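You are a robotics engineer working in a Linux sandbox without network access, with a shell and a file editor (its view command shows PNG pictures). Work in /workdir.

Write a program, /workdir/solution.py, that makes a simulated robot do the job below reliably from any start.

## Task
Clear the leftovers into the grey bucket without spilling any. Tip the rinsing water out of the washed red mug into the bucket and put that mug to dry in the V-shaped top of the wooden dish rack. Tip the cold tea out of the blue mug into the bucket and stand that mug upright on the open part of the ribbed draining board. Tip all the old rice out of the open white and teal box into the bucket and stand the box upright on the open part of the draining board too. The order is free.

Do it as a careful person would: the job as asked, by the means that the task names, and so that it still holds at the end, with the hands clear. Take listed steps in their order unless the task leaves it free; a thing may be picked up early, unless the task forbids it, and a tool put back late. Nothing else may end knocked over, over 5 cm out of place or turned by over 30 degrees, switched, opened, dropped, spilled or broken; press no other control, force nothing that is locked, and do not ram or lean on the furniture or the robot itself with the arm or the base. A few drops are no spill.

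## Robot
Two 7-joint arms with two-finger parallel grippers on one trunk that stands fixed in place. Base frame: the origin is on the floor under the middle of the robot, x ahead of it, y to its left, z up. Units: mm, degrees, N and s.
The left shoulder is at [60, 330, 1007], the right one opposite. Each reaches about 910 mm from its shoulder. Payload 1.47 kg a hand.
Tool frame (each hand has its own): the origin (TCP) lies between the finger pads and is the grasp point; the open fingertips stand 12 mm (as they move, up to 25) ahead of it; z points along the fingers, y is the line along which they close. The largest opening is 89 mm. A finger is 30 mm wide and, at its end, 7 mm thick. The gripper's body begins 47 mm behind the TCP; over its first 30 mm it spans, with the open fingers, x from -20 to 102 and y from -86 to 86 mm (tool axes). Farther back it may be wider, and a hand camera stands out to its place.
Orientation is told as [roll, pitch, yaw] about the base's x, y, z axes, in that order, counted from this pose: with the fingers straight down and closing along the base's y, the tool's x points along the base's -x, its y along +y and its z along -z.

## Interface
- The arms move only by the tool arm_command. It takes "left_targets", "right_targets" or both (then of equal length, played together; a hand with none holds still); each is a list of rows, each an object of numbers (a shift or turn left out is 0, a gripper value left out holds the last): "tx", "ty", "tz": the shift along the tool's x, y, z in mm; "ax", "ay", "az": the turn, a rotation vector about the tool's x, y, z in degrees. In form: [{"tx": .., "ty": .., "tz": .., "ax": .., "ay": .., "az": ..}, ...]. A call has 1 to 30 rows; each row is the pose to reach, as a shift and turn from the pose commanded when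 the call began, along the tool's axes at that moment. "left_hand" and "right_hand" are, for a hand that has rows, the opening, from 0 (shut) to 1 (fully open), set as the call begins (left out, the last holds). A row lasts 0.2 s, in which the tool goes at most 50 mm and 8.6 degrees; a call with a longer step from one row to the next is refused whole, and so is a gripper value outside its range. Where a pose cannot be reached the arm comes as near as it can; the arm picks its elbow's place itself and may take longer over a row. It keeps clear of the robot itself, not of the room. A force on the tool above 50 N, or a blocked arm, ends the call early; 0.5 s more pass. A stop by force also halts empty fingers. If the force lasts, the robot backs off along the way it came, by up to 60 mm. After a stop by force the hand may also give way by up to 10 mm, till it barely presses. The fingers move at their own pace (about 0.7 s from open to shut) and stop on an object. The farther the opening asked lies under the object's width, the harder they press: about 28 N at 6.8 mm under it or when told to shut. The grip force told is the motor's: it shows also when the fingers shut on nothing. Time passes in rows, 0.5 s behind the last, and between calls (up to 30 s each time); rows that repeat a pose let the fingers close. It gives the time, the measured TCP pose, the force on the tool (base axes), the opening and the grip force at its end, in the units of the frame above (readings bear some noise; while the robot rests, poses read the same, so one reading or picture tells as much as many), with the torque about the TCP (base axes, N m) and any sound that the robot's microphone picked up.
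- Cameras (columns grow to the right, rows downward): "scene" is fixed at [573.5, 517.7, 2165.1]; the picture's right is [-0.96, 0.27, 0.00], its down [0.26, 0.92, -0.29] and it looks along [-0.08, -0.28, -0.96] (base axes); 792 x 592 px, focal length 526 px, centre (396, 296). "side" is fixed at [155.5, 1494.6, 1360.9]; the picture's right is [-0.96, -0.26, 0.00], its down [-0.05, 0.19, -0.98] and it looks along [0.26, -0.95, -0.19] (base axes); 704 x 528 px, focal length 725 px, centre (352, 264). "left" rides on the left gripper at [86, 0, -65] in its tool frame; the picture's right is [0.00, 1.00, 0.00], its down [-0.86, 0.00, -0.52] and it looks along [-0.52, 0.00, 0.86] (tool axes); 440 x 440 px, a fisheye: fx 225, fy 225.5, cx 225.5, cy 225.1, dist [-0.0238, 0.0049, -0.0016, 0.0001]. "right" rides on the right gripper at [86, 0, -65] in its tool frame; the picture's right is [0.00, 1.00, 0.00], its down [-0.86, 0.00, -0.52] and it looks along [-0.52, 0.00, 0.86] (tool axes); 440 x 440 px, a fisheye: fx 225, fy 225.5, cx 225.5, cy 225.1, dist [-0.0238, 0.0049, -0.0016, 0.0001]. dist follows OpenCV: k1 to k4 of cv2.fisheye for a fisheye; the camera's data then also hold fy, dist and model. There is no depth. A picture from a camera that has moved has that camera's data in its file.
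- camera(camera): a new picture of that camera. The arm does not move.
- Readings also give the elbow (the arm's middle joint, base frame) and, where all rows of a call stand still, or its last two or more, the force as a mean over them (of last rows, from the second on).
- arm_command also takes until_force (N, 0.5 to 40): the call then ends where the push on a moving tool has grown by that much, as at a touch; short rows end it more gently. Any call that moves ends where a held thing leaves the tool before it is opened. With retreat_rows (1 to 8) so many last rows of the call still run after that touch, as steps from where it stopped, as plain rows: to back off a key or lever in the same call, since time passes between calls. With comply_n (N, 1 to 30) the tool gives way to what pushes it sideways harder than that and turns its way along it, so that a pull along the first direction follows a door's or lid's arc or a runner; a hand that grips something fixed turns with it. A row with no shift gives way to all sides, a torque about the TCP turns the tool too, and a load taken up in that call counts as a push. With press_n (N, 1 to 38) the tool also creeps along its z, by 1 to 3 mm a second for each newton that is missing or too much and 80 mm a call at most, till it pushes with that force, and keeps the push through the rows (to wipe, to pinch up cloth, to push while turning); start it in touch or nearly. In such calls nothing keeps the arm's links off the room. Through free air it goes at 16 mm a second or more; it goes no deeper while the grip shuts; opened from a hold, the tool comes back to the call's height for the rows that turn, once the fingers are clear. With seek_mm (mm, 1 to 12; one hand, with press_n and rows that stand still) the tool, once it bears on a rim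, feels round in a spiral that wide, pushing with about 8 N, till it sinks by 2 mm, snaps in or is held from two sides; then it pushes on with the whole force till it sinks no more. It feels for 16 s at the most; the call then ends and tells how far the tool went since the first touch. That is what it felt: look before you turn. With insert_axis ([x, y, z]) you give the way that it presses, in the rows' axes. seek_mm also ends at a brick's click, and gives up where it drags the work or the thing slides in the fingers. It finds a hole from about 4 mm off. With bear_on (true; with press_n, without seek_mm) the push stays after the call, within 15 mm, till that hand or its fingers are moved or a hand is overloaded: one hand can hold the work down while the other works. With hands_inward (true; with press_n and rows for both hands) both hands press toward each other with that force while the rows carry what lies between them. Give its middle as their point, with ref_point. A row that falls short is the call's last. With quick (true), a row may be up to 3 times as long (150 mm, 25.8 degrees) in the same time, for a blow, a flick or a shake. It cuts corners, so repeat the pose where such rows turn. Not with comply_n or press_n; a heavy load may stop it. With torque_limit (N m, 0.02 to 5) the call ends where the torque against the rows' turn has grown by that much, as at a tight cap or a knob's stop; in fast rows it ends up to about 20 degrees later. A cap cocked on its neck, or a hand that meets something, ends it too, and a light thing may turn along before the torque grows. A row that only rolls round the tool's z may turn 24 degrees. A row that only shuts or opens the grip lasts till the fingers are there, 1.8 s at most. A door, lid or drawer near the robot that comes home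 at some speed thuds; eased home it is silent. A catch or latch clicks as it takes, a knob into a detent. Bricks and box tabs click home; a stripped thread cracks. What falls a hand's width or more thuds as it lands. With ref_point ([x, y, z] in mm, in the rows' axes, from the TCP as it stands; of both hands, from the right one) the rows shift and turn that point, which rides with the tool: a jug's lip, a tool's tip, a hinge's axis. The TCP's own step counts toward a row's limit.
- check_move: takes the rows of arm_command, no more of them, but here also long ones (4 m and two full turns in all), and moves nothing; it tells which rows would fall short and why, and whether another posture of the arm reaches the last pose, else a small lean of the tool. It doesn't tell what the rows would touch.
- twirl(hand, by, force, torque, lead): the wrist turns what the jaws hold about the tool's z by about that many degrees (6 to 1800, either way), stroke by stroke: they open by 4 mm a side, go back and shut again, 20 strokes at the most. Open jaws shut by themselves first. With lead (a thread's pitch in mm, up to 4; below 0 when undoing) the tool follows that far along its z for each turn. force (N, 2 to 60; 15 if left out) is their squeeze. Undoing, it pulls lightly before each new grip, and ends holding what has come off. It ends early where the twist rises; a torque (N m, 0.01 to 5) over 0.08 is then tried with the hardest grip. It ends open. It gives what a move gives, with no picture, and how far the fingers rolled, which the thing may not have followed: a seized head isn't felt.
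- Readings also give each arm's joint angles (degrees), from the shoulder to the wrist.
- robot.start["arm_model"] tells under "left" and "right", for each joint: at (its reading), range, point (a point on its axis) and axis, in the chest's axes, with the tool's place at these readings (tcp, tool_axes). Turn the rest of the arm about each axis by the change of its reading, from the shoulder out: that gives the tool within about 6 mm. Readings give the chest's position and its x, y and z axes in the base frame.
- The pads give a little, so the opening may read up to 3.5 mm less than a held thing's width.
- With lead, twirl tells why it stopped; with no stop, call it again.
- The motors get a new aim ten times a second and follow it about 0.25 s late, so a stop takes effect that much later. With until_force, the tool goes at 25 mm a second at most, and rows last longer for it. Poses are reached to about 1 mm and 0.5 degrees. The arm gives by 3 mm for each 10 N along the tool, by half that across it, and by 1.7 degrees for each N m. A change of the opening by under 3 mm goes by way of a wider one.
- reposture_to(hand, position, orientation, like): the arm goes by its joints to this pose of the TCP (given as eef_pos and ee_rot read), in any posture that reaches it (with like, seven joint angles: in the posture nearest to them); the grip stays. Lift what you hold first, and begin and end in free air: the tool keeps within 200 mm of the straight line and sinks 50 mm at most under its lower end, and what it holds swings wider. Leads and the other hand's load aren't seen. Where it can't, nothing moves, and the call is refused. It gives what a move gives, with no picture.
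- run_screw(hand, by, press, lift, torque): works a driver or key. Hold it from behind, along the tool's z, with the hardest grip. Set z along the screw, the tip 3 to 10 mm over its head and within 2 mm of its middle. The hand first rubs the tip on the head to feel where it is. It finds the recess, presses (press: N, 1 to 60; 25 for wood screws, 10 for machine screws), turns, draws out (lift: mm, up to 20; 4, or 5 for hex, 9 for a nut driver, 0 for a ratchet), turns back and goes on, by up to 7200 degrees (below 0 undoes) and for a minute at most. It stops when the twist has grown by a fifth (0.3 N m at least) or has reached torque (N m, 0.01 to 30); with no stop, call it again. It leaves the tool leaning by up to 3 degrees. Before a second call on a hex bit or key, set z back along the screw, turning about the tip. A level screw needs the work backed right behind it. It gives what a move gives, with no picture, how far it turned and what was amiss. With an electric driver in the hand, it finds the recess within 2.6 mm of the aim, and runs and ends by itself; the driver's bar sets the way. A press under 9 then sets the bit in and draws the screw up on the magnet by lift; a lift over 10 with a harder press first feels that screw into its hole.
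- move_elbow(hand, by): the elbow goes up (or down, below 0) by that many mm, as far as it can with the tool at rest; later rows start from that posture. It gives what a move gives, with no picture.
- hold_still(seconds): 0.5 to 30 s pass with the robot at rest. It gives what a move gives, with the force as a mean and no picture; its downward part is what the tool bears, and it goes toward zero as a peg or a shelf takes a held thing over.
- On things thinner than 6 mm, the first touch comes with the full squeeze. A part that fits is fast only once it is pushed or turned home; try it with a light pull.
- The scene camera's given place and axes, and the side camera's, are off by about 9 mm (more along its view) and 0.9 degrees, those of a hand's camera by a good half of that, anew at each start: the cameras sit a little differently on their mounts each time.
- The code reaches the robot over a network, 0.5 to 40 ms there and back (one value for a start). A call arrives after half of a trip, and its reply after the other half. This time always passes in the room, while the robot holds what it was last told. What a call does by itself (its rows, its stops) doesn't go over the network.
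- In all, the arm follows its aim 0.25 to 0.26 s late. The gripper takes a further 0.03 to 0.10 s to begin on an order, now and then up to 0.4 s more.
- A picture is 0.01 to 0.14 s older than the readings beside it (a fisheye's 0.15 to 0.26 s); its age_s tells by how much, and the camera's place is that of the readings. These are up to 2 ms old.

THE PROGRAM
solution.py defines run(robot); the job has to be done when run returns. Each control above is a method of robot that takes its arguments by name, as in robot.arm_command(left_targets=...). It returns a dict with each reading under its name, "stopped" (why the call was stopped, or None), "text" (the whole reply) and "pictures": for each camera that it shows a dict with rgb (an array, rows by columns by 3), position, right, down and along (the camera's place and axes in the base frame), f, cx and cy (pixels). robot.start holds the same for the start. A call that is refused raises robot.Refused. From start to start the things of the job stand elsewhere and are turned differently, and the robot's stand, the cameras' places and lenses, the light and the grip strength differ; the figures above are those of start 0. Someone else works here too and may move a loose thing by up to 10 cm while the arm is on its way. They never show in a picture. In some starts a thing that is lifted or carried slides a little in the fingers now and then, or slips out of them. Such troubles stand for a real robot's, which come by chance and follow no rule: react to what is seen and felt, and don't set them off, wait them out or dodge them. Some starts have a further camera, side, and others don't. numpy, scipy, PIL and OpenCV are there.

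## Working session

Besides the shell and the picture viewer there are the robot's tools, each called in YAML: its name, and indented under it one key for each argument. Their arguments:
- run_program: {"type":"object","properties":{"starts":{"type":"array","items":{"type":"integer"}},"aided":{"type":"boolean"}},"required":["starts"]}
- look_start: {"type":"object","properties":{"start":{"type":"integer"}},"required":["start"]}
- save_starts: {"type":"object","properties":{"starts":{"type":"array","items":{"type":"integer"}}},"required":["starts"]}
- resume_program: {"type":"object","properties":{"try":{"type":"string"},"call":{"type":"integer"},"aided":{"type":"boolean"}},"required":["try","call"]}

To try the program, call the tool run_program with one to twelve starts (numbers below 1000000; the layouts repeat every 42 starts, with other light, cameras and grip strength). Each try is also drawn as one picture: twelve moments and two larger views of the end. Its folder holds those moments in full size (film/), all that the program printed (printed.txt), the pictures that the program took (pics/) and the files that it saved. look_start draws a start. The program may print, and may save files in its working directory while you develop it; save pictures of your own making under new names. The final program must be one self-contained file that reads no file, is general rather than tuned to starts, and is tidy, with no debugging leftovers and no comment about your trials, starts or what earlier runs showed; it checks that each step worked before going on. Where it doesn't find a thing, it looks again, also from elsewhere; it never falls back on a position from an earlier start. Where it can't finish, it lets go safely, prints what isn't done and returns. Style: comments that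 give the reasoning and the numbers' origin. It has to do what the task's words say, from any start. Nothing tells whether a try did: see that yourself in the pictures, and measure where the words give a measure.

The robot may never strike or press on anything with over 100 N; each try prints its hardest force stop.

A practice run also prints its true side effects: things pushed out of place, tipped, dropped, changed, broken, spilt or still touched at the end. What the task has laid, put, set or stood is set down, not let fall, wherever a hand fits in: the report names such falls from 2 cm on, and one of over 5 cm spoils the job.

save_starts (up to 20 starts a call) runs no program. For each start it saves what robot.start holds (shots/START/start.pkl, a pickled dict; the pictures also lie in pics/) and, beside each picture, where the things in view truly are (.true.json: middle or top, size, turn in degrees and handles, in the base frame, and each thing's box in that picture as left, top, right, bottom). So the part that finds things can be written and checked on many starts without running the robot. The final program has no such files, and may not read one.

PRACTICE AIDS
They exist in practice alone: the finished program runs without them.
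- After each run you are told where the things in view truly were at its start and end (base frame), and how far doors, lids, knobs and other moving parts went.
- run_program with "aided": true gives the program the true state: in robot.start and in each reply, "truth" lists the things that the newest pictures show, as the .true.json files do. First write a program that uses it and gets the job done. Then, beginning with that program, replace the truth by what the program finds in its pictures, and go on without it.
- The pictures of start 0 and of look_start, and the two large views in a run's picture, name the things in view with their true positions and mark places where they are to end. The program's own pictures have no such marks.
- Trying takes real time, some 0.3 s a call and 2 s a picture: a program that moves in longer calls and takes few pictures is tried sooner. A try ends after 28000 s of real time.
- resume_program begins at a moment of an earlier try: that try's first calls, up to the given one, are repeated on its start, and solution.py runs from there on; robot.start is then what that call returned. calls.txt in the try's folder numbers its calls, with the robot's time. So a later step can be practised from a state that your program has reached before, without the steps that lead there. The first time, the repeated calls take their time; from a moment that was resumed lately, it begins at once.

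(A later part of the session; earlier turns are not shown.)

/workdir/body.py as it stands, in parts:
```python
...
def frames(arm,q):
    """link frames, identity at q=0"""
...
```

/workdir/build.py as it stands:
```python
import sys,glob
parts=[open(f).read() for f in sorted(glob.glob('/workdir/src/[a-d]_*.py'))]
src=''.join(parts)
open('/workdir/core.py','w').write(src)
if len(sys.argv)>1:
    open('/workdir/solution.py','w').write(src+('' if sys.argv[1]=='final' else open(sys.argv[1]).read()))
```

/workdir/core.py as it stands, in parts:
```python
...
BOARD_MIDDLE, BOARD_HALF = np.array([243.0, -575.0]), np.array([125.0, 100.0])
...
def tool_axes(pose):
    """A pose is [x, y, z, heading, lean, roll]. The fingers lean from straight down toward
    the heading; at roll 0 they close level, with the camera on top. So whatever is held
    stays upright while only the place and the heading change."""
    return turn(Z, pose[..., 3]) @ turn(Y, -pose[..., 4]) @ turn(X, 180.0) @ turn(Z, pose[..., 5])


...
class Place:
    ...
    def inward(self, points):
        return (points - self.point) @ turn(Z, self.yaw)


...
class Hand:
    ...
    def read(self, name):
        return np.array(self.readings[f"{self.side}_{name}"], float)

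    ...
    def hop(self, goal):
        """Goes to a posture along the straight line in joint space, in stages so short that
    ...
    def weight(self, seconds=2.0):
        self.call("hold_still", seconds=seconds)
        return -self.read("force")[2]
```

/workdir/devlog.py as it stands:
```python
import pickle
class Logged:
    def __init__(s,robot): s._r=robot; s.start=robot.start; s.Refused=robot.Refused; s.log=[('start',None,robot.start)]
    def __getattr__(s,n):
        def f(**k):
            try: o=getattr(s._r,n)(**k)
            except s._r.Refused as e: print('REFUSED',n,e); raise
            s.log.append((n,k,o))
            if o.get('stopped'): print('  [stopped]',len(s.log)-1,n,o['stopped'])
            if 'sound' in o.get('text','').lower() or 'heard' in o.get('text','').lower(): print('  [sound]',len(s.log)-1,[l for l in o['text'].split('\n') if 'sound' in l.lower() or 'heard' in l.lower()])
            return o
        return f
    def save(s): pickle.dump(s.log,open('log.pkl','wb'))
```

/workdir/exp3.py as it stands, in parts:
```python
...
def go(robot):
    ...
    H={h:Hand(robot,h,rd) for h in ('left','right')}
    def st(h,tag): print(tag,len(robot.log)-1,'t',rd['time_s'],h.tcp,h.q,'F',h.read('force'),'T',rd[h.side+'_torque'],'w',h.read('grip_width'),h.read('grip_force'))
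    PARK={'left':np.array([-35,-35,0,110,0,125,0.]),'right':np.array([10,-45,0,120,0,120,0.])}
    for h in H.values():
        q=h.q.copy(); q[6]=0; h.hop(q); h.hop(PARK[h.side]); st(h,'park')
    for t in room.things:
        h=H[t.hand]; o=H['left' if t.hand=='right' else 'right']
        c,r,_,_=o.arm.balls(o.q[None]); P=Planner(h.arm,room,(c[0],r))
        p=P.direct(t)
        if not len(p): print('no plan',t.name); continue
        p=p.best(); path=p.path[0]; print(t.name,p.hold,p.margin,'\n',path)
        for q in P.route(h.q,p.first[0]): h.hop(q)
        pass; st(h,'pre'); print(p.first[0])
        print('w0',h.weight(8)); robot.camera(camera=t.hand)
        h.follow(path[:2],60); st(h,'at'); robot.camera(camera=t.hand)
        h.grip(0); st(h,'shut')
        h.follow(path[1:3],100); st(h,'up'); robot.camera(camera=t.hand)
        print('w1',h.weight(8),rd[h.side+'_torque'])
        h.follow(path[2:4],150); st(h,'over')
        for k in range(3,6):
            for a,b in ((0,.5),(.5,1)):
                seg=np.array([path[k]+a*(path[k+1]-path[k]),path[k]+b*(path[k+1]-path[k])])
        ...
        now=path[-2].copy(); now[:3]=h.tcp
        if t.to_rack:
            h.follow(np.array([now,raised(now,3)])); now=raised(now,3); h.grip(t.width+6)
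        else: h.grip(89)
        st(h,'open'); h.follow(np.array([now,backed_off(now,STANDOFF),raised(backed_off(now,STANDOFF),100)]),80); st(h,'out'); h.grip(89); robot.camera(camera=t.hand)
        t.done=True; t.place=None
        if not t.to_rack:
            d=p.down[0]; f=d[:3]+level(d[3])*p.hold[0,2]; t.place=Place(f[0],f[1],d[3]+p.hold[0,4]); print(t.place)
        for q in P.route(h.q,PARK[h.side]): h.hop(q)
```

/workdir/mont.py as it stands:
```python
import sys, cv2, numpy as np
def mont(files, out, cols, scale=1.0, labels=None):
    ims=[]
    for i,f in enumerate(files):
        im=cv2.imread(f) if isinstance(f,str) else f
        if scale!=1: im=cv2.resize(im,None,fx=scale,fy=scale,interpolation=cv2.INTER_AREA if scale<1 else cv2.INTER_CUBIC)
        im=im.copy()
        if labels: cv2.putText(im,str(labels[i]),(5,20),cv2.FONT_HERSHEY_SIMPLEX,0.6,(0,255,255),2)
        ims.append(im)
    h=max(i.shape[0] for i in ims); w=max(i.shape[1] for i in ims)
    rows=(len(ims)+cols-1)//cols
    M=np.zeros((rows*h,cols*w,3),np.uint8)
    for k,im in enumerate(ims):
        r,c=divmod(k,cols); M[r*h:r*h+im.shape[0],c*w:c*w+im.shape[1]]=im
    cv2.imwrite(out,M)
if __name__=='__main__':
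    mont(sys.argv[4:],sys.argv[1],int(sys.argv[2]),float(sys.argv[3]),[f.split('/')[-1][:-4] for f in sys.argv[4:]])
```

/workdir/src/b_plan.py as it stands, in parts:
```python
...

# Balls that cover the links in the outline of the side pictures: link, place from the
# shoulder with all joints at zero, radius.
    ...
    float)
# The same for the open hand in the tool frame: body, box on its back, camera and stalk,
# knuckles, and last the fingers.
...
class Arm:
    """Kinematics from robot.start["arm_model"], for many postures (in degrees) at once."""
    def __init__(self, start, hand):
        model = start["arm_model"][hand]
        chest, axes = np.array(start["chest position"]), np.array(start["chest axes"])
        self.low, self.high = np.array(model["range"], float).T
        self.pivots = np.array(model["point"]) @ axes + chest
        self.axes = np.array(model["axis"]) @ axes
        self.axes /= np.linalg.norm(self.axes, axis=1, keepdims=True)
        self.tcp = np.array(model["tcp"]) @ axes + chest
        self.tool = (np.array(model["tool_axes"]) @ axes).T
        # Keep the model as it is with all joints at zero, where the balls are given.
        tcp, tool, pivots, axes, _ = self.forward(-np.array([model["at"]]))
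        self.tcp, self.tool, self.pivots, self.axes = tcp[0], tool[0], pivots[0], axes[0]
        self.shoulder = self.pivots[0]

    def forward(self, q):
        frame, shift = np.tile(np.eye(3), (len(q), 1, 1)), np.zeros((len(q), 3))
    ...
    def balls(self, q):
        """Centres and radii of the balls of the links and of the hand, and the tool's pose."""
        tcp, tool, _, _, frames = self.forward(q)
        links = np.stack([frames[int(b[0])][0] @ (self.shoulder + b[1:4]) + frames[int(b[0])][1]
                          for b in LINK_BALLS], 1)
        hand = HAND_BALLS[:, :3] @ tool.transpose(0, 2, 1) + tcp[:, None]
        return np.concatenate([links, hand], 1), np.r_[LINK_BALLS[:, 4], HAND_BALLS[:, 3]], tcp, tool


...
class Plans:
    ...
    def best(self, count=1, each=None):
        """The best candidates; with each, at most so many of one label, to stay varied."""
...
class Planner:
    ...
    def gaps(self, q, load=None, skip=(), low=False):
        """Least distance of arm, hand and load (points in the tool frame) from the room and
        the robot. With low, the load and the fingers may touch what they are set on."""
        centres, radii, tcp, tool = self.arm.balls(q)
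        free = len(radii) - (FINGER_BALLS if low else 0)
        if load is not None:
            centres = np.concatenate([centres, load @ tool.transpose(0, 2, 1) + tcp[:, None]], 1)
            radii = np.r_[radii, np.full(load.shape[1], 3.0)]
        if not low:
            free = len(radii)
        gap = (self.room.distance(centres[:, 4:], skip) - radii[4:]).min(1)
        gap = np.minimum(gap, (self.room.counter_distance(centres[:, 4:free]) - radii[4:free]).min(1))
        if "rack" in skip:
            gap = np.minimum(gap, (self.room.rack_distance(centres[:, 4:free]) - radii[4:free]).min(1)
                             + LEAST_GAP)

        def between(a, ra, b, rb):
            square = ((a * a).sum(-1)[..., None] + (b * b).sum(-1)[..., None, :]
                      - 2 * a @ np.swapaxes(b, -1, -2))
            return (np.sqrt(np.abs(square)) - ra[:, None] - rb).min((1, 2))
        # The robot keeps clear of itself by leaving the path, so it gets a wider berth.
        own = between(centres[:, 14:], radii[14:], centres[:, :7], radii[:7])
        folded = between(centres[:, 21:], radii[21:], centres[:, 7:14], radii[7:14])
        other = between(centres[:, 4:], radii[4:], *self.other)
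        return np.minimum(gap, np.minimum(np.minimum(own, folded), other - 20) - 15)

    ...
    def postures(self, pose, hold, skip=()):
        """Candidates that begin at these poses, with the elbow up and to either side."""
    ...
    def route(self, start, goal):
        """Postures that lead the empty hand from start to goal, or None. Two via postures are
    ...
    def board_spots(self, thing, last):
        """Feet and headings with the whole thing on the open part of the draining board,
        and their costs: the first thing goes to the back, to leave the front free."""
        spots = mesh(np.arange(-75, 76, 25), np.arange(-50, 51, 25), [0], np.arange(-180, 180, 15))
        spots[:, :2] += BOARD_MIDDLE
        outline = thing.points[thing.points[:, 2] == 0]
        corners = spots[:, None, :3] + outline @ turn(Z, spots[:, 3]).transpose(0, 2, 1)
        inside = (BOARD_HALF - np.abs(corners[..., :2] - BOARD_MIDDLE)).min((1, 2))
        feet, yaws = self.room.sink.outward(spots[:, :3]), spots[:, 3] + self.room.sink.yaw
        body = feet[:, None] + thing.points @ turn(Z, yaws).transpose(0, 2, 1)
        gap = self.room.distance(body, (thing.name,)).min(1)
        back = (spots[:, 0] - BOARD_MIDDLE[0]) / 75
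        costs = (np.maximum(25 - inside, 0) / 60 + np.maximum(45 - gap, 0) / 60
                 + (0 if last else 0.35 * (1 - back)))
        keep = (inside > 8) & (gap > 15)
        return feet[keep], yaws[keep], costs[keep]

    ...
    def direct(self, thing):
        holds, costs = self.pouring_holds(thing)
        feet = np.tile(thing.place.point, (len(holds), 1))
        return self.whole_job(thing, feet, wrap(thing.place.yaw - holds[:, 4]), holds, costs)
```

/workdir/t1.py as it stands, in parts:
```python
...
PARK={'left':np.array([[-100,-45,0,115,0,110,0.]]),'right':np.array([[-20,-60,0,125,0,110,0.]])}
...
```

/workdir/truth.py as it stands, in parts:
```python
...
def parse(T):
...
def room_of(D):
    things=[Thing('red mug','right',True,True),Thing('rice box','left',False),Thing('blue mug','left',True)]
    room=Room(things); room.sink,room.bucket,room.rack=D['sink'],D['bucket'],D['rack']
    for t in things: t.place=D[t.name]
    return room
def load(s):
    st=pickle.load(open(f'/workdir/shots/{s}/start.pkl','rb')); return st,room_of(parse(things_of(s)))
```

View /workdir/v/a.png

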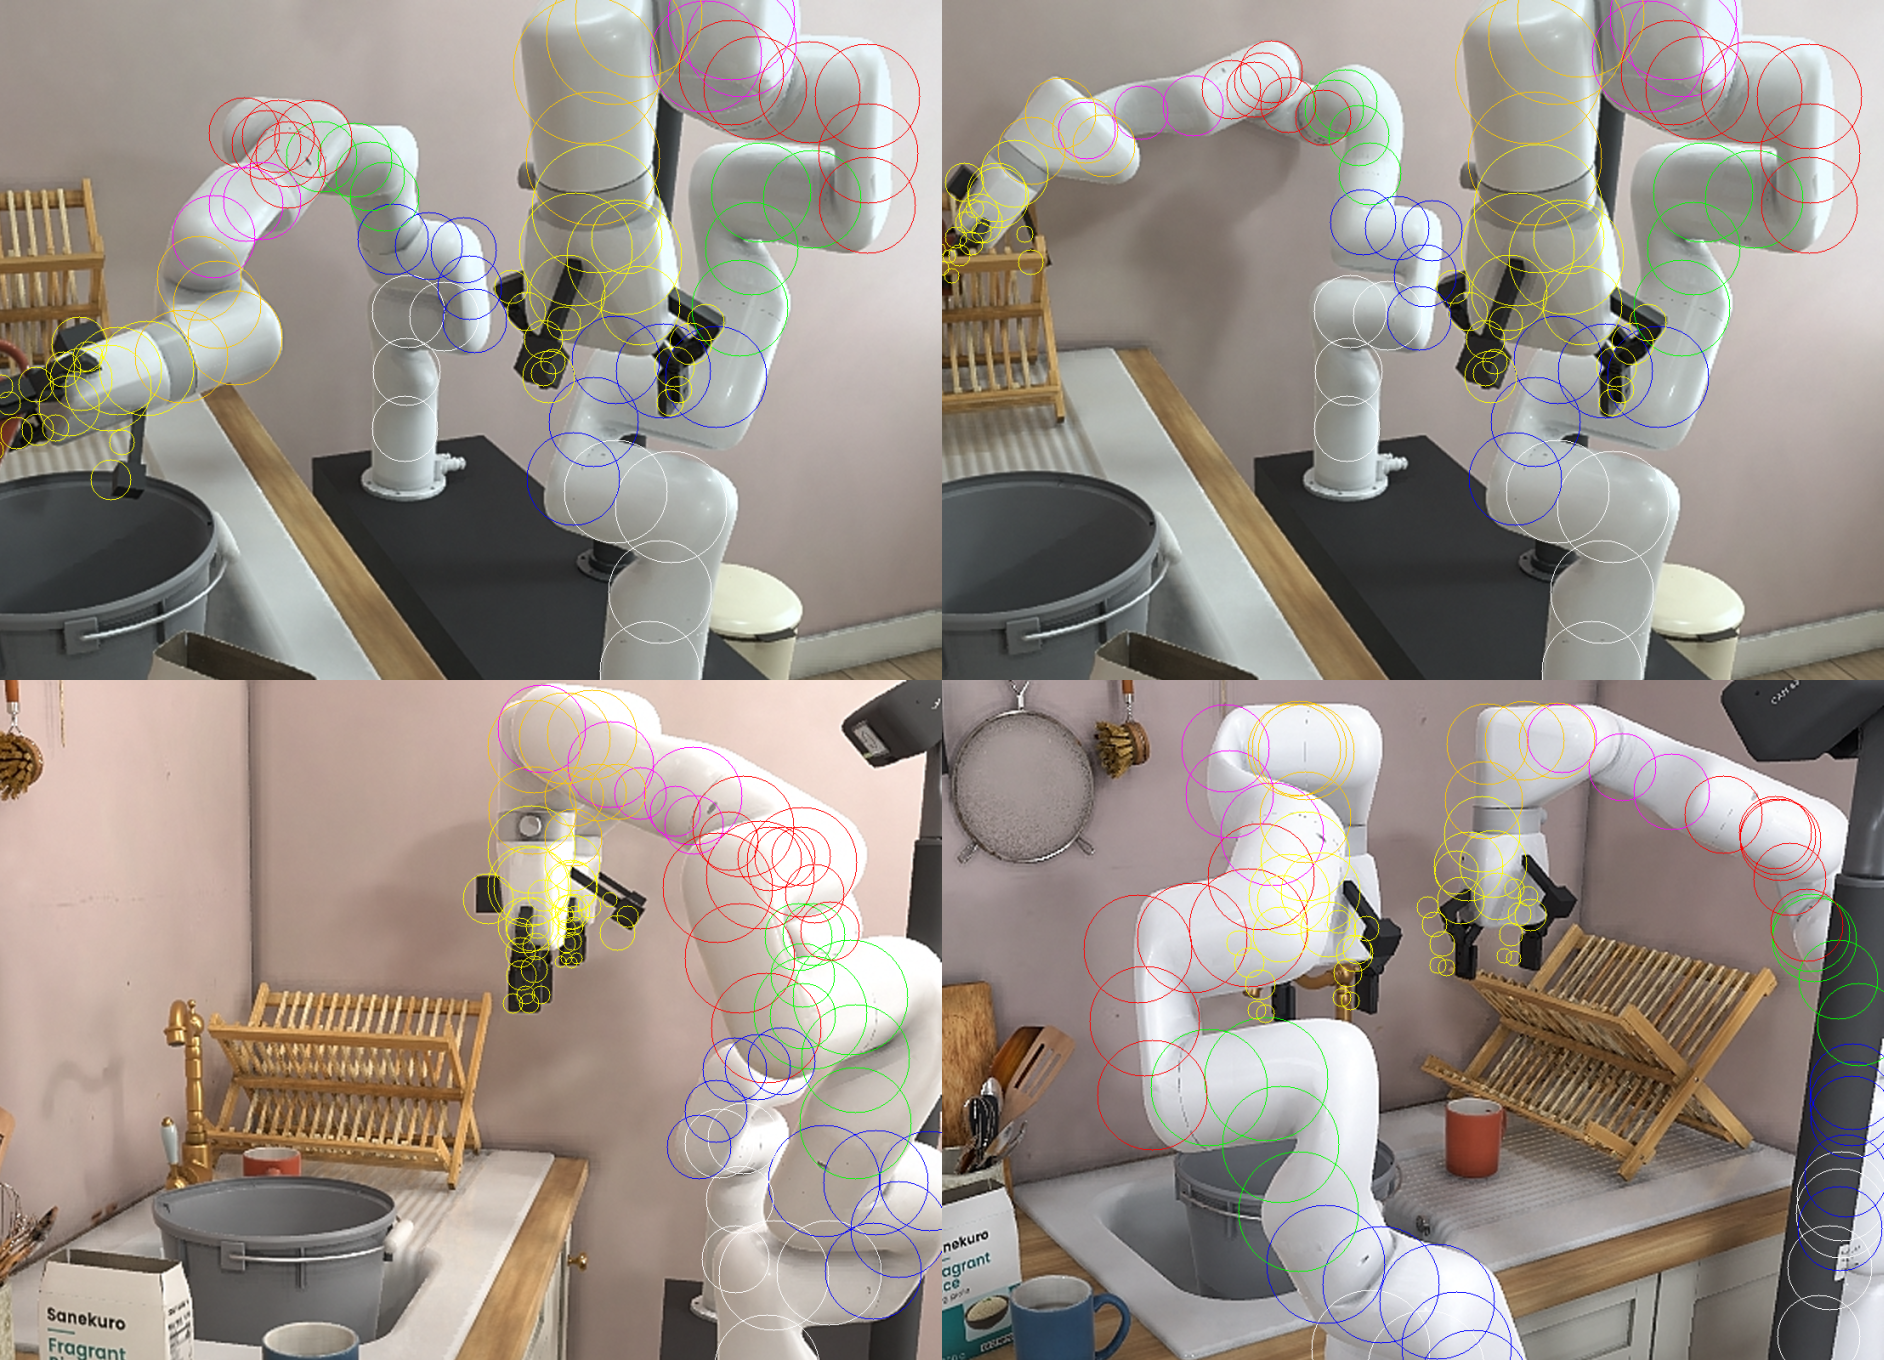

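```bash
cd /workdir; python3 - <<'E'
import re
s=open('src/b_plan.py').read()
a=s.index('# Balls that cover the links'); b=s.index('# The same for the open hand')
s=s[:a]+'''# Balls that cover the right arm's links in the outline of the side pictures: link, place
# from the shoulder with all joints at zero, radius. The left arm is its mirror image.
LINK_BALLS = np.array([
    (0, 0, 0, -180, 52), (0, 0, 0, -90, 52), (0, 0, 0, 0, 56), (0, 0, 55, 0, 52),
    (1, 0, 95, 0, 50), (1, 0, 95, 62, 48), (1, 0, 95, 125, 48), (1, 0, 50, 125, 50),
    (1, 0, 0, 130, 52), (2, 0, 0, 200, 48), (2, 25, 0, 250, 48), (2, 52, 0, 293, 52),
    (2, 52, -45, 293, 48), (3, 52, -88, 293, 48), (3, 14, -88, 335, 46), (3, -25, -86, 375, 48),
    (3, -25, -45, 375, 46), (3, -25, 0, 375, 50), (3, -25, 0, 440, 45), (4, -25, 0, 500, 45),
    (4, -25, -45, 560, 42), (4, -25, -60, 636, 45), (5, -25, 10, 636, 48), (5, -101, 0, 636, 52),
    (5, -101, 0, 700, 45)], float)
SHOULDER, UPPER_ARM, FOREARM, WRIST = 4, 9, 13, 19     # where these begin among the balls
'''+s[b:]
s=s.replace('''        self.shoulder = self.pivots[0]
''','''        self.shoulder = self.pivots[0]
        self.links = self.shoulder + LINK_BALLS[:, 1:4] * (1, -1 if hand == "left" else 1, 1)
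''')
s=s.replace('''        links = np.stack([frames[int(b[0])][0] @ (self.shoulder + b[1:4]) + frames[int(b[0])][1]
                          for b in LINK_BALLS], 1)''','''        links = np.stack([frames[link][0] @ ball + frames[link][1]
                          for link, ball in zip(LINK_BALLS[:, 0].astype(int), self.links)], 1)''')
s=s.replace('''        own = between(centres[:, 14:], radii[14:], centres[:, :7], radii[:7])
        folded = between(centres[:, 21:], radii[21:], centres[:, 7:14], radii[7:14])''','''        hand = len(LINK_BALLS) + 1
        own = between(centres[:, WRIST:], radii[WRIST:], centres[:, :UPPER_ARM + 1], radii[:UPPER_ARM + 1])
        folded = between(centres[:, hand:], radii[hand:], centres[:, UPPER_ARM:WRIST], radii[UPPER_ARM:WRIST])''')
open('src/b_plan.py','w').write(s)
E
python3 build.py; cat t1.py
python3 - <<'E'
import pickle, numpy as np,sys
sys.path.insert(0,'/workdir')
from truth import *
log=pickle.load(open('/workdir/runs/007_start19/log.pkl','rb'))
st=log[0][2]; room=room_of(parse(st['truth'])); arm=Arm(st,'right')
for i in (43,45,46,51,52):
    q=np.array(log[i][2]['right_joint angles']); c,r,_,_=arm.balls(q[None]); print(i,(room.sink.inward(c[0])[:,1]+1045-r).min())
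E
```

```text
import sys,time
from truth import *
np.set_printoptions(precision=0,suppress=True,linewidth=200)
PARK={'left':np.array([[-100,-45,0,115,0,110,0.]]),'right':np.array([[-20,-60,0,125,0,110,0.]])}
for s in map(int,sys.argv[1:]):
    st,room=load(s); arms={h:Arm(st,h) for h in PARK}
    out=f'{s:2d} K{room.sink.point[:2]}'
    for t in room.things:
        o='left' if t.hand=='right' else 'right'
        c,r,tcp,_=arms[o].balls(PARK[o]); P=Planner(arms[t.hand],room,(c[0],r))
        t0=time.time(); holds,costs=P.pouring_holds(t); feet=np.tile(t.place.point,(len(holds),1))
        a=P.pick(t,feet,wrap(t.place.yaw-holds[:,4]),holds,costs); b=P.pour(t,a); c=P.put_away(t,b) if len(b) else b
        out+=f' | {t.name[:4]} {t.place.yaw:5.0f} {len(a):3d} {len(b):3d} {len(c):3d}'
        if len(c):
            c=c.best(); out+=f' m{c.margin[0]:.2f} c{c.cost[0]:.2f} r{c.hold[0,1]:3.0f}'
        else: out+=' '*17
        out+=f' {time.time()-t0:.1f}s'
        t.done=True; t.place=None
        if len(c) and not t.to_rack:
            d=c.down[0]; f=d[:3]+level(d[3])*c.hold[0,2]; t.place=Place(f[0],f[1],d[3]+c.hold[0,4])
    print(out,flush=True)
43 8.901165784695309
45 0.2033637998829363
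46 2.278839671854257
51 3.0019391525611354
52 -1.396144298768263
```

```bash
cd /workdir; python3 - <<'E'
s=open('exp3.py').read()
s=s.replace("""    for t in room.things:
        h=H""","""    def peek(h,P,t):
        pose=np.array([[t.place.x,t.place.y,0,hd,31,0] for hd in np.arange(-90,91,30.)])
        pose[:,:3]=t.place.point+Z*(t.height+110)-tool_axes(pose)@np.array([86,0,-65.])
        p=P.postures(pose,np.zeros((len(pose),5))).best()
        if not len(p): print('no peek'); return
        for q in P.route(h.q,p.first[0]): h.hop(q)
        h.weight(1); robot.camera(camera=h.side)
    for t in [room.things[k] for k in (0,2,1)]:
        h=H""")
s=s.replace("        p=P.direct(t)\n","        if t.name=='rice box': peek(h,P,t)\n        p=P.direct(t)\n")
s=s.replace("weight(8)","weight(3)")
s=s.replace("        for q in P.route(h.q,PARK[h.side])","        if not t.to_rack: peek(h,P,t)\n        for q in P.route(h.q,PARK[h.side])")
open('exp3.py','w').write(s)
s=open('src/b_plan.py').read()
s=s.replace("back = (spots[:, 0] - BOARD_MIDDLE[0]) / 75","back = (spots[:, :2] - BOARD_MIDDLE) @ (0.6, -0.8) / 75")
open('src/b_plan.py','w').write(s)
s=open('t1.py').read()
s=s.replace("PARK={'left':np.array([[-100,-45,0,115,0,110,0.]]),'right':np.array([[-20,-60,0,125,0,110,0.]])}","PARK={'left':np.array([[-35,-35,0,110,0,125,0.]]),'right':np.array([[10,-45,0,120,0,120,0.]])}")
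s=s.replace("for t in room.things:","for t in [room.things[k] for k in (0,2,1)]:")
open('t1.py','w').write(s)
E
python3 build.py exp3.py; export OMP_NUM_THREADS=1 OPENBLAS_NUM_THREADS=1; (python3 t1.py $(seq 0 15) > o1.txt &  python3 t1.py $(seq 16 31) > o2.txt; wait); cat o1.txt o2.txt
```

```text
 0 K[352. 460.] | red    111   4   2   0                  0.5s | blue   140  80  40 446 m0.69 c0.35 r  0 3.8s | rice   176  16   5  10 m0.48 c0.57 r  0 1.0s
 1 K[252. 360.] | red    104  24  12  14 m0.00 c0.14 r  0 1.1s | blue  -164  31  16 169 m0.37 c0.46 r  0 2.1s | rice    34   7   2   7 m0.26 c0.54 r  0 0.6s
 2 K[302. 360.] | red     -9   0   0   0                  0.0s | blue    27  64  29 233 m0.44 c0.50 r  0 3.0s | rice   -82   8   2   0                  0.7s
 3 K[252. 360.] | red    -65   0   0   0                  0.1s | blue   -88  20  10 259 m0.51 c0.33 r  0 2.7s | rice  -108  16   5   0                  0.8s
 4 K[252. 460.] | red   -124   0   0   0                  0.1s | blue    19  56  28 165 m0.68 c0.40 r  0 3.3s | rice   -84  16   4   6 m0.45 c0.55 r  0 1.4s
 5 K[352. 460.] | red    -34   0   0   0                  0.1s | blue    99  56  28 354 m0.68 c0.45 r  0 4.2s | rice  -133  16   5   3 m0.30 c0.67 r  0 1.3s
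 6 K[302. 410.] | red    -53   0   0   0                  0.1s | blue    11  54  28 322 m0.70 c0.46 r  0 4.2s | rice    56  16   4   9 m0.40 c0.53 r  0 1.2s
 7 K[302. 410.] | red    -64   0   0   0                  0.1s | blue    45  86  44 170 m0.40 c0.65 r  0 4.8s | rice   -53  16   5   0                  1.0s
 8 K[302. 410.] | red     43   4   2   0                  0.8s | blue  -168  69  36 304 m0.68 c0.36 r  0 3.7s | rice   154   0   0   0                  0.1s
 9 K[252. 460.] | red   -102   8   4  16 m0.13 c0.23 r  0 1.0s | blue   -58  84   0   0                  0.9s | rice  -134   7   2  77 m0.25 c0.29 r  0 2.3s
10 K[302. 410.] | red    -76   0   0   0                  0.1s | blue  -104  57  32 237 m0.69 c0.36 r  0 4.4s | rice   -78  16   4   1 m0.14 c0.76 r  0 1.3s
11 K[252. 410.] | red    -18   0   0   0                  0.1s | blue  -106  60  30 299 m0.69 c0.35 r  0 3.5s | rice    18  11   5   8 m0.26 c0.65 r  0 0.9s
12 K[302. 410.] | red     27   0   0   0                  0.0s | blue   -23  56  22 351 m0.22 c0.36 r  0 3.4s | rice    -4   3   2   4 m0.21 c0.94 r180 0.7s
13 K[302. 410.] | red     48   0   0   0                  0.1s | blue    13  32  16 268 m0.70 c0.42 r  0 2.9s | rice   112  32  10  28 m0.48 c0.37 r  0 2.0s
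14 K[302. 410.] | red    -11   0   0   0                  0.1s | blue  -107  48  17 278 m0.27 c0.31 r  0 3.6s | rice   -91  30  11  25 m0.48 c0.53 r  0 1.4s
15 K[252. 460.] | red     43  16   8   0                  0.7s | blue   -36 110  56 336 m0.69 c0.34 r  0 5.0s | rice   -57   0   0   0                  0.1s
16 K[252. 410.] | red    109  20  10   7 m0.13 c0.39 r180 1.1s | blue    77  48  24 231 m0.67 c0.51 r  0 2.9s | rice   104  32   9   7 m0.27 c0.79 r  0 1.1s
17 K[302. 460.] | red    -89   0   0   0                  0.1s | blue   118 112  56 417 m0.69 c0.31 r  0 3.9s | rice   -82   0   0   0                  0.0s
18 K[252. 460.] | red     67  32  16   5 m0.13 c0.41 r180 1.1s | blue    89  64  32 237 m0.47 c0.40 r  0 3.1s | rice   -17  16   5  14 m0.48 c0.38 r  0 1.0s
19 K[352. 460.] | red    177  32  16  23 m0.13 c0.35 r180 1.2s | blue    54  79  40 438 m0.68 c0.39 r  0 3.3s | rice   -50  16   5  18 m0.48 c0.38 r  0 1.0s
20 K[252. 410.] | red     11   0   0   0                  0.0s | blue   171  73  36 319 m0.68 c0.39 r  0 3.5s | rice   -83  16   4   0                  1.2s
21 K[302. 460.] | red   -133  23  12  48 m0.13 c0.13 r  0 1.6s | blue    80  40  12 262 m0.07 c0.53 r  0 3.4s | rice    76   4   2  19 m0.45 c0.55 r  0 1.1s
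22 K[252. 410.] | red    113  16   8   8 m0.09 c0.39 r180 1.2s | blue    42  44  24 266 m0.69 c0.49 r  0 3.3s | rice  -160   1   0   0                  0.1s
23 K[252. 460.] | red   -149   0   0   0                  0.1s | blue   -87  96  50 328 m0.69 c0.32 r  0 4.8s | rice    56  16   4  17 m0.48 c0.52 r  0 1.2s
24 K[252. 410.] | red   -155  13   8   1 m0.01 c0.23 r  0 0.8s | blue   -54 104  52 350 m0.69 c0.34 r  0 4.6s | rice   152  16   5  16 m0.48 c0.36 r  0 1.3s
25 K[302. 360.] | red    136  32  16  78 m0.13 c0.13 r  0 2.1s | blue  -166  51  28 166 m0.69 c0.59 r  0 3.1s | rice   -96   8   2   0                  0.7s
26 K[352. 410.] | red    -29   0   0   0                  0.1s | blue   -84  80  40 313 m0.58 c0.49 r  0 3.4s | rice    59  16   4   1 m0.14 c0.98 r  0 0.8s
27 K[302. 460.] | red    -82   0   0   0                  0.1s | blue    -4  84  48 355 m0.70 c0.40 r  0 3.6s | rice   -45  16   5  16 m0.04 c0.39 r  0 1.1s
28 K[252. 460.] | red   -161  16   8   1 m0.01 c0.39 r180 0.9s | blue   -84  64   6 179 m0.00 c0.50 r  0 2.6s | rice  -180  16   6   9 m0.48 c0.50 r  0 1.4s
29 K[302. 411.] | red    -27   0   0   0                  0.1s | blue     9  82   4 167 m0.03 c0.38 r  0 3.3s | rice    74  16   5   0                  1.2s
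30 K[302. 460.] | red    -34   0   0   0                  0.1s | blue   -68  16   8 289 m0.10 c0.30 r  0 3.4s | rice    80  16   4   8 m0.48 c0.68 r  0 1.4s
31 K[352. 460.] | red     98   0   0   0                  0.1s | blue  -149  56  28 424 m0.69 c0.31 r  0 4.1s | rice   -26  16   5  16 m0.48 c0.36 r  0 1.3s
```

run_program:
  starts: [19]
  aided: true

```text
start 19: the program ran to its end; ended at 375 s after 175 calls; force stops 0; side effects: none; picture: runs/008_start19/film.png
truly, at the start (base frame, mm): mug middle [612.0, -79.0, 952.0], turned 177.0 degrees; bucket middle [597.0, 191.0, 869.0], turned -90.0 degrees; dish rack top [671.0, -411.0, 1056.0], turned -90.0 degrees; mug middle [367.0, 590.0, 951.0], turned 54.0 degrees; draining board top [595.0, -115.0, 905.0], turned -90.0 degrees; fragrant rice box middle [523.0, 549.0, 989.0], turned -50.0 degrees; tap spout middle [764.0, 40.0, 1160.0], turned to -0.0 degrees (shut 0.0, open 40.0); bucket handle middle [465.0, 191.0, 975.0], turned to 93.0 degrees (shut 93.0, open -93.0); tap lever middle [781.0, 59.0, 1010.0], turned to 0.0 degrees (shut 0.0, open 30.0); tap heat collar middle [781.0, 28.0, 975.0], turned to 0.0 degrees (shut 0.0, open 70.0); cup shelf middle [679.0, -268.0, 965.0], turned to -0.0 degrees (shut 85.0, open 0.0)
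truly, at the end (base frame, mm): mug middle [658.0, -408.0, 1112.0], turned -75.0 degrees; bucket middle [597.0, 191.0, 869.0], turned -90.0 degrees; dish rack top [671.0, -411.0, 1056.0], turned -90.0 degrees; mug middle [660.0, -127.0, 952.0], turned -38.0 degrees; draining board top [595.0, -115.0, 905.0], turned -90.0 degrees; fragrant rice box middle [520.0, -118.0, 990.0], turned -90.0 degrees; bucket handle middle [465.0, 191.0, 975.0], turned to 93.0 degrees (shut 93.0, open -93.0)
truly, parts that move: tap spout turns from 0 (shut) to 40 (open) degrees: -0 at the start, -0 to -0 on the way, -0 at the end; bucket handle turns from 93 (shut) to -93 (open) degrees: 93 at the start, 93 to 93 on the way, 93 at the end; tap lever turns from 0 (shut) to 30 (open) degrees: 0 at the start, 0 to 0 on the way, 0 at the end; tap heat collar turns from 0 (shut) to 70 (open) degrees: 0 at the start, 0 to 0 on the way, 0 at the end; cup shelf turns from 85 (shut) to 0 (open) degrees: -0 at the start, -0 to -0 on the way, -0 at the end; dish rack wing turns from 72 (shut) to 0 (open) degrees: -0 at the start, -0 to -0 on the way, -0 at the end; soap dispenser pump slides from 0 (shut) to 13 (open) mm: -0 at the start, -0 to -0 on the way, -0 at the end; pepper mill head turns from 0 (shut) to 360 (open) degrees: -0 at the start, -0 to -0 on the way, -0 at the end
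540.6  180.  1147.1  -64.5   72.   -56.2]
 [ 577.6  231.6 1182.   -64.5   66.     0. ]
 [ 520.   -85.  1182.   -90.    66.     0. ]
 [ 520.   -85.  1044.   -90.    66.     0. ]
 [ 520.     1.8 1082.6  -90.    66.     0. ]]
pre 126 t 270.6 [ 448.1  637.5 1083.2] [ -93.5   17.4   34.2   98.    51.    95.1 -117.2] F [ 0.  -1.1 -1. ] T [0.02, 0.01, 0.04] w 88.8 0.0
[ -95.6   17.8   36.7   98.1   50.4   94.5 -116.7]
w0 0.5
at 129 t 277.4 [ 503.4  572.3 1044. ] [ -87.6   13.4   37.   109.3   56.8   83.4 -119.7] F [0.9 0.7 0.2] T [-0.01, -0.01, -0.02] w 88.8 0.1
shut 131 t 279.4 [ 504.2  572.5 1044.1] [ -87.5   13.5   37.   109.2   56.8   83.3 -119.7] F [ 0.3 -0.7  0.7] T [-0.01, -0.04, 0.01] w 46.6 24.0
up 132 t 282.5 [ 503.7  572.  1182.2] [ -87.4    8.3   35.4   94.3   59.1   95.8 -105. ] F [ 1.1  1.3 -1.1] T [0.02, 0.02, -0.03] w 46.6 23.4
w1 1.5 [0.07, 0.02, -0.01]
over 135 t 290.5 [ 578.2  231.5 1183.1] [ -74.9  -15.5   54.9  111.9   79.7   83.5 -100.7] F [ 0.   0.3 -2.3] T [0.03, -0.01, -0.01] w 46.6 23.3
tilt 26 w 1.3 [0.07, -0.02, 0.01] 46.6
tilt 53 w 1.7 [0.06, -0.05, -0.04] 46.6
tilt 79 w 1.7 [0.15, -0.08, -0.01] 46.6
tilt 105 w 1.5 [0.19, 0.02, -0.04] 46.6
tilt 130 w 0.9 [0.06, -0.02, 0.03] 46.6
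tilt 148 w 0.7 [0.0, 0.04, -0.02] 46.6
above 157 t 350.0 [ 519.8  -84.  1182.2] [-85.2 -20.5  97.1  98.3  88.   78.3 -96. ] F [-0.8 -0.2 -1.1] T [0.02, 0.04, -0.03] w 46.6 23.0
[ -86.4  -21.7   91.3  114.4   89.7   84.9 -113. ]
near 159 t 352.8 [ 519.8  -85.7 1063.8] [ -89.8  -26.2  104.3  109.6   97.1   76.9 -110.3] F [ 0.1 -0.5 -1.1] T [0.03, 0.02, -0.02] w 46.6 22.7
  [stopped] 160 arm_command stopped in row 8 (left hand): the force on the tool changed by as much as was asked; the commanded pose now lies on the row's line, as far along as the tool got
touch 160 t 354.9 [ 520.2  -84.9 1055.2] [ -91.1  -27.1  105.3  109.8   97.8   77.9 -111.6] F [ 0.7 -0.9  0.4] T [-0.01, -0.06, -0.06] w 46.6 23.0
planned [ 520.  -85. 1044.  -90.   66.    0.] stopped in row 8 (left hand): the force on the tool changed by as much as was asked; the commanded pose now lies on the row's line, as far along as the tool got
w 0.1
open 164 t 359.4 [ 520.1  -84.9 1055.1] [ -91.1  -27.1  105.3  109.8   97.8   77.9 -111.6] F [-0.1 -0.1  0.1] T [-0.02, 0.01, 0.02] w 88.9 0.0
out 166 t 365.0 [ 519.7    1.7 1193.9] [-76.  -14.8  80.8 103.1  81.4  84.1 -98.6] F [-0.3 -0.2  0.5] T [-0.01, 0.02, 0.03] w 88.9 0.1
Place(x=np.float64(520.0), y=np.float64(-115.0), yaw=np.float64(-90.0), z=904.0)
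```

```bash
cd /workdir; grep -v '^ \[\|^\[' runs/008_start19/printed.txt | cut -c1-200 | head -60; ls runs/008_start19/pics/*left.png | tr '\n' ' '; python3 mont.py v/a.png 5 0.85 $(ls runs/008_start19/pics/*left.png | tail -n +2)
```

```text
park 5 t 7.9 [ 201.8  429.3 1183.1] [-33.7 -34.9  -0.9 109.9   0.  125.    0.7] F [-0.1 -0.8  0. ] T [-0.01, 0.0, -0.01] w 88.6 0.1
park 10 t 16.8 [ 207.8 -303.5 1156.1] [  9.8 -45.1   0.2 120.2   0.1 119.8   0.2] F [ 0.4  0.  -0.2] T [-0.02, 0.0, 0.0] w 88.9 0.1
red mug [[ 48. 180.   4.  74. 180.]] [0.1] 
pre 14 t 26.5 [ 556.   -76.9 1042.1] [ 56.9  -6.8 -23.5 126.4 -61.1  32.8 -99.1] F [0.  0.2 0.3] T [0.0, 0.01, 0.0] w 88.9 0.0
w0 0.1
at 17 t 33.4 [626.8 -79.3 979.2] [ 51.2  10.5 -26.8 118.3 -62.2  19.  -96.2] F [-1.2  0.9  2.4] T [0.04, 0.13, 0.0] w 88.9 0.1
shut 19 t 35.1 [626.8 -79.  979.5] [ 51.3  10.5 -26.9 118.3 -63.1  18.9 -95.4] F [-0.7  0.1  2.5] T [0.0, 0.02, 0.01] w 77.2 23.9
up 20 t 38.2 [ 627.9  -80.9 1114.7] [  50.     1.1  -21.6  109.5  -43.2   33.9 -119.6] F [ 0.6 -0.1 -2.9] T [0.03, -0.02, 0.02] w 77.2 23.8
w1 2.6 [0.01, 0.01, 0.0]
over 23 t 45.4 [ 579.5  185.  1115.6] [  58.6   23.2  -12.3   82.   -30.    36.  -131.6] F [-0.8 -0.7 -3.4] T [0.0, -0.01, -0.01] w 77.2 23.5
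tilt 21 w 2.7 [-0.08, -0.02, 0.0] 77.2
tilt 43 w 3.1 [-0.08, 0.0, -0.02] 77.2
tilt 64 w 3.4 [-0.05, 0.04, 0.02] 77.2
tilt 85 w 3.5 [-0.06, 0.02, -0.01] 77.2
tilt 104 w 2.6 [-0.1, 0.05, 0.03] 77.2
tilt 118 w 3.2 [-0.08, 0.1, -0.01] 77.2
above 43 t 96.6 [ 629.9 -405.3 1237.4] [ 133.8   10.4 -146.8  100.2   16.3   47.4  -16.3] F [ 0.4  0.1 -2.7] T [0.01, 0.08, 0.0] w 77.2 24.1
near 45 t 99.1 [ 630.  -405.  1130.6] [ 136.3   10.9 -146.8  117.8   20.9   30.9  -21.1] F [ 0.1  0.1 -3.4] T [0.02, 0.11, 0.02] w 77.2 23.9
  [stopped] 46 arm_command stopped in row 21 (right hand): the force on the tool changed by as much as was asked; the commanded pose now lies on the row's line, as far along as the tool got
touch 46 t 104.0 [ 629.9 -405.  1102.9] [ 135.8   10.  -145.4  121.6   22.9   26.2  -23.4] F [ 0.3 -0.2 -1.6] T [-0.02, 0.07, 0.08] w 77.2 24.1
planned [ 629.6 -405.3 1110.7   -1.7   42.   360. ] stopped in row 21 (right hand): the force on the tool changed by as much as was asked; the commanded pose now lies on the row's line, as far along a
w 2.1
open 51 t 109.4 [ 629.4 -404.7 1106.8] [ 135.6   10.4 -145.3  121.3   22.8   26.6  -23. ] F [0.1 0.8 2.2] T [-0.11, -0.01, -0.01] w 83.8 0.1
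out 53 t 115.0 [ 566.4 -403.2 1276.8] [ 134.    21.3 -153.4  102.5   24.3   56.9  -21.8] F [-0.3  0.8  0.3] T [-0.02, -0.02, 0.0] w 83.8 0.0
blue mug [[ 48.   0.   4.  74. -15.]] [0.7] 
pre 64 t 137.0 [ 329.4  505.1 1041.3] [ 18.9 -60.3 -17.7 159.7 -64.6  77.2  92.1] F [ 0.  -0.9 -0.2] T [0.0, -0.02, 0.01] w 88.6 0.1
w0 0.3
at 67 t 143.8 [353.7 570.  977.6] [ 15.6 -50.1 -36.4 160.9 -83.6  61.5  97.5] F [ 0.5  0.  -0.6] T [0.0, -0.01, 0.05] w 88.6 0.0
shut 69 t 145.5 [354.3 570.2 978. ] [ 15.6 -49.9 -36.4 160.8 -83.6  61.4  97.7] F [ 0.2 -0.6 -0.1] T [0.05, -0.05, -0.03] w 79.3 24.2
up 70 t 148.6 [ 354.6  571.7 1116.4] [ 17.9 -53.6 -25.1 144.2 -67.   75.1  80.4] F [ 0.1  0.1 -3.3] T [-0.01, 0.01, -0.01] w 79.3 23.0
w1 3.8 [-0.02, 0.03, 0.05]
over 73 t 157.7 [ 578.7  186.8 1115.2] [ 47.9 -16.1 -23.8 124.7 -53.4  38.8  66.7] F [ 0.4 -0.5 -3.8] T [0.01, 0.04, 0.0] w 79.3 23.8
tilt 19 w 3.4 [0.0, 0.08, 0.02] 79.3
tilt 38 w 3.3 [-0.04, 0.06, -0.03] 78.9
tilt 59 w 3.9 [-0.07, 0.12, 0.01] 78.9
tilt 79 w 3.0 [-0.06, 0.12, 0.01] 78.9
tilt 99 w 2.2 [-0.04, 0.11, -0.01] 78.9
tilt 118 w 2.7 [-0.06, 0.08, 0.0] 78.9
above 95 t 212.1 [ 640.7 -113.2 1117.3] [ 54.4  22.4 -17.   84.4 -24.8  32.   42.4] F [ 0.1 -0.7 -3.4] T [0.01, 0.05, 0.01] w 77.9 20.9
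near 97 t 214.8 [ 640.  -114.7  997.1] [ 56.9  28.3 -21.8  95.1 -31.9  16.8  53.6] F [ 0.   0.1 -3.2] T [0.0, 0.06, 0.02] w 77.9 20.9
  [stopped] 98 arm_command stopped in row 14 (left hand): the force on the tool changed by as much as was asked; the commanded pose now lies on the row's line, as far along as the tool got
touch 98 t 218.2 [ 641.3 -114.3  982.7] [ 58.6  30.  -24.2  95.7 -33.9  14.7  56.9] F [ 0.   0.1 -1.5] T [-0.04, 0.0, -0.01] w 77.9 20.9
planned [ 641.1 -114.   978.   -15.    48.     0. ] stopped in row 14 (left hand): the force on the tool changed by as much as was asked; the commanded pose now lies on the row's line, as far along as
w 3.0
open 102 t 222.5 [ 641.5 -114.3  982.7] [ 58.5  30.  -24.1  95.6 -33.8  14.8  56.8] F [-0.3  1.3  0.2] T [0.03, 0.03, -0.04] w 88.8 0.0
out 104 t 228.1 [ 573.3  -96.1 1146.9] [ 64.7   9.5 -22.4  96.1 -31.6  35.6  48.4] F [-0.1  0.  -0.1] T [0.0, 0.01, -0.02] w 88.8 0.2
Place(x=np.float64(645.0), y=np.float64(-115.0), yaw=np.float64(-30.000000000000014), z=904.0)
rice box [[ 66.   0.  30. 140.   0.]] [0.5] 
pre 126 t 270.6 [ 448.1  637.5 1083.2] [ -93.5   17.4   34.2   98.    51.    95.1 -117.2] F [ 0.  -1.1 -1. ] T [0.02, 0.01, 0.04] w 88.8 0.0
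w0 0.5
at 129 t 277.4 [ 503.4  572.3 1044. ] [ -87.6   13.4   37.   109.3   56.8   83.4 -119.7] F [0.9 0.7 0.2] T [-0.01, -0.01, -0.02] w 88.8 0.1
shut 131 t 279.4 [ 504.2  572.5 1044.1] [ -87.5   13.5   37.   109.2   56.8   83.3 -119.7] F [ 0.3 -0.7  0.7] T [-0.01, -0.04, 0.01] w 46.6 24.0
up 132 t 282.5 [ 503.7  572.  1182.2] [ -87.4    8.3   35.4   94.3   59.1   95.8 -105. ] F [ 1.1  1.3 -1.1] T [0.02, 0.02, -0.03] w 46.6 23.4
w1 1.5 [0.07, 0.02, -0.01]
over 135 t 290.5 [ 578.2  231.5 1183.1] [ -74.9  -15.5   54.9  111.9   79.7   83.5 -100.7] F [ 0.   0.3 -2.3] T [0.03, -0.01, -0.01] w 46.6 23.3
tilt 26 w 1.3 [0.07, -0.02, 0.01] 46.6
tilt 53 w 1.7 [0.06, -0.05, -0.04] 46.6
tilt 79 w 1.7 [0.15, -0.08, -0.01] 46.6
tilt 105 w 1.5 [0.19, 0.02, -0.04] 46.6
tilt 130 w 0.9 [0.06, -0.02, 0.03] 46.6
runs/008_start19/pics/000_left.png runs/008_start19/pics/085_left.png runs/008_start19/pics/087_left.png runs/008_start19/pics/091_left.png runs/008_start19/pics/100_left.png runs/008_start19/pics/104_left.png runs/008_start19/pics/107_left.png runs/008_start19/pics/111_left.png runs/008_start19/pics/115_left.png runs/008_start19/pics/122_left.png runs/008_start19/pics/125_left.png runs/008_start19/pics/133_left.png runs/008_start19/pics/137_left.png runs/008_start19/pics/150_left.png runs/008_start19/pics/158_left.png runs/008_start19/pics/160_left.png runs/008_start19/pics/164_left.png runs/008_start19/pics/172_left.png runs/008_start19/pics/175_left.png runs/008_start19/pics/179_left.png runs/008_start19/pics/182_left.png runs/008_start19/pics/186_left.png runs/008_start19/pics/192_left.png runs/008_start19/pics/196_left.png runs/008_start19/pics/203_left.png runs/008_start19/pics/209_left.png 
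```

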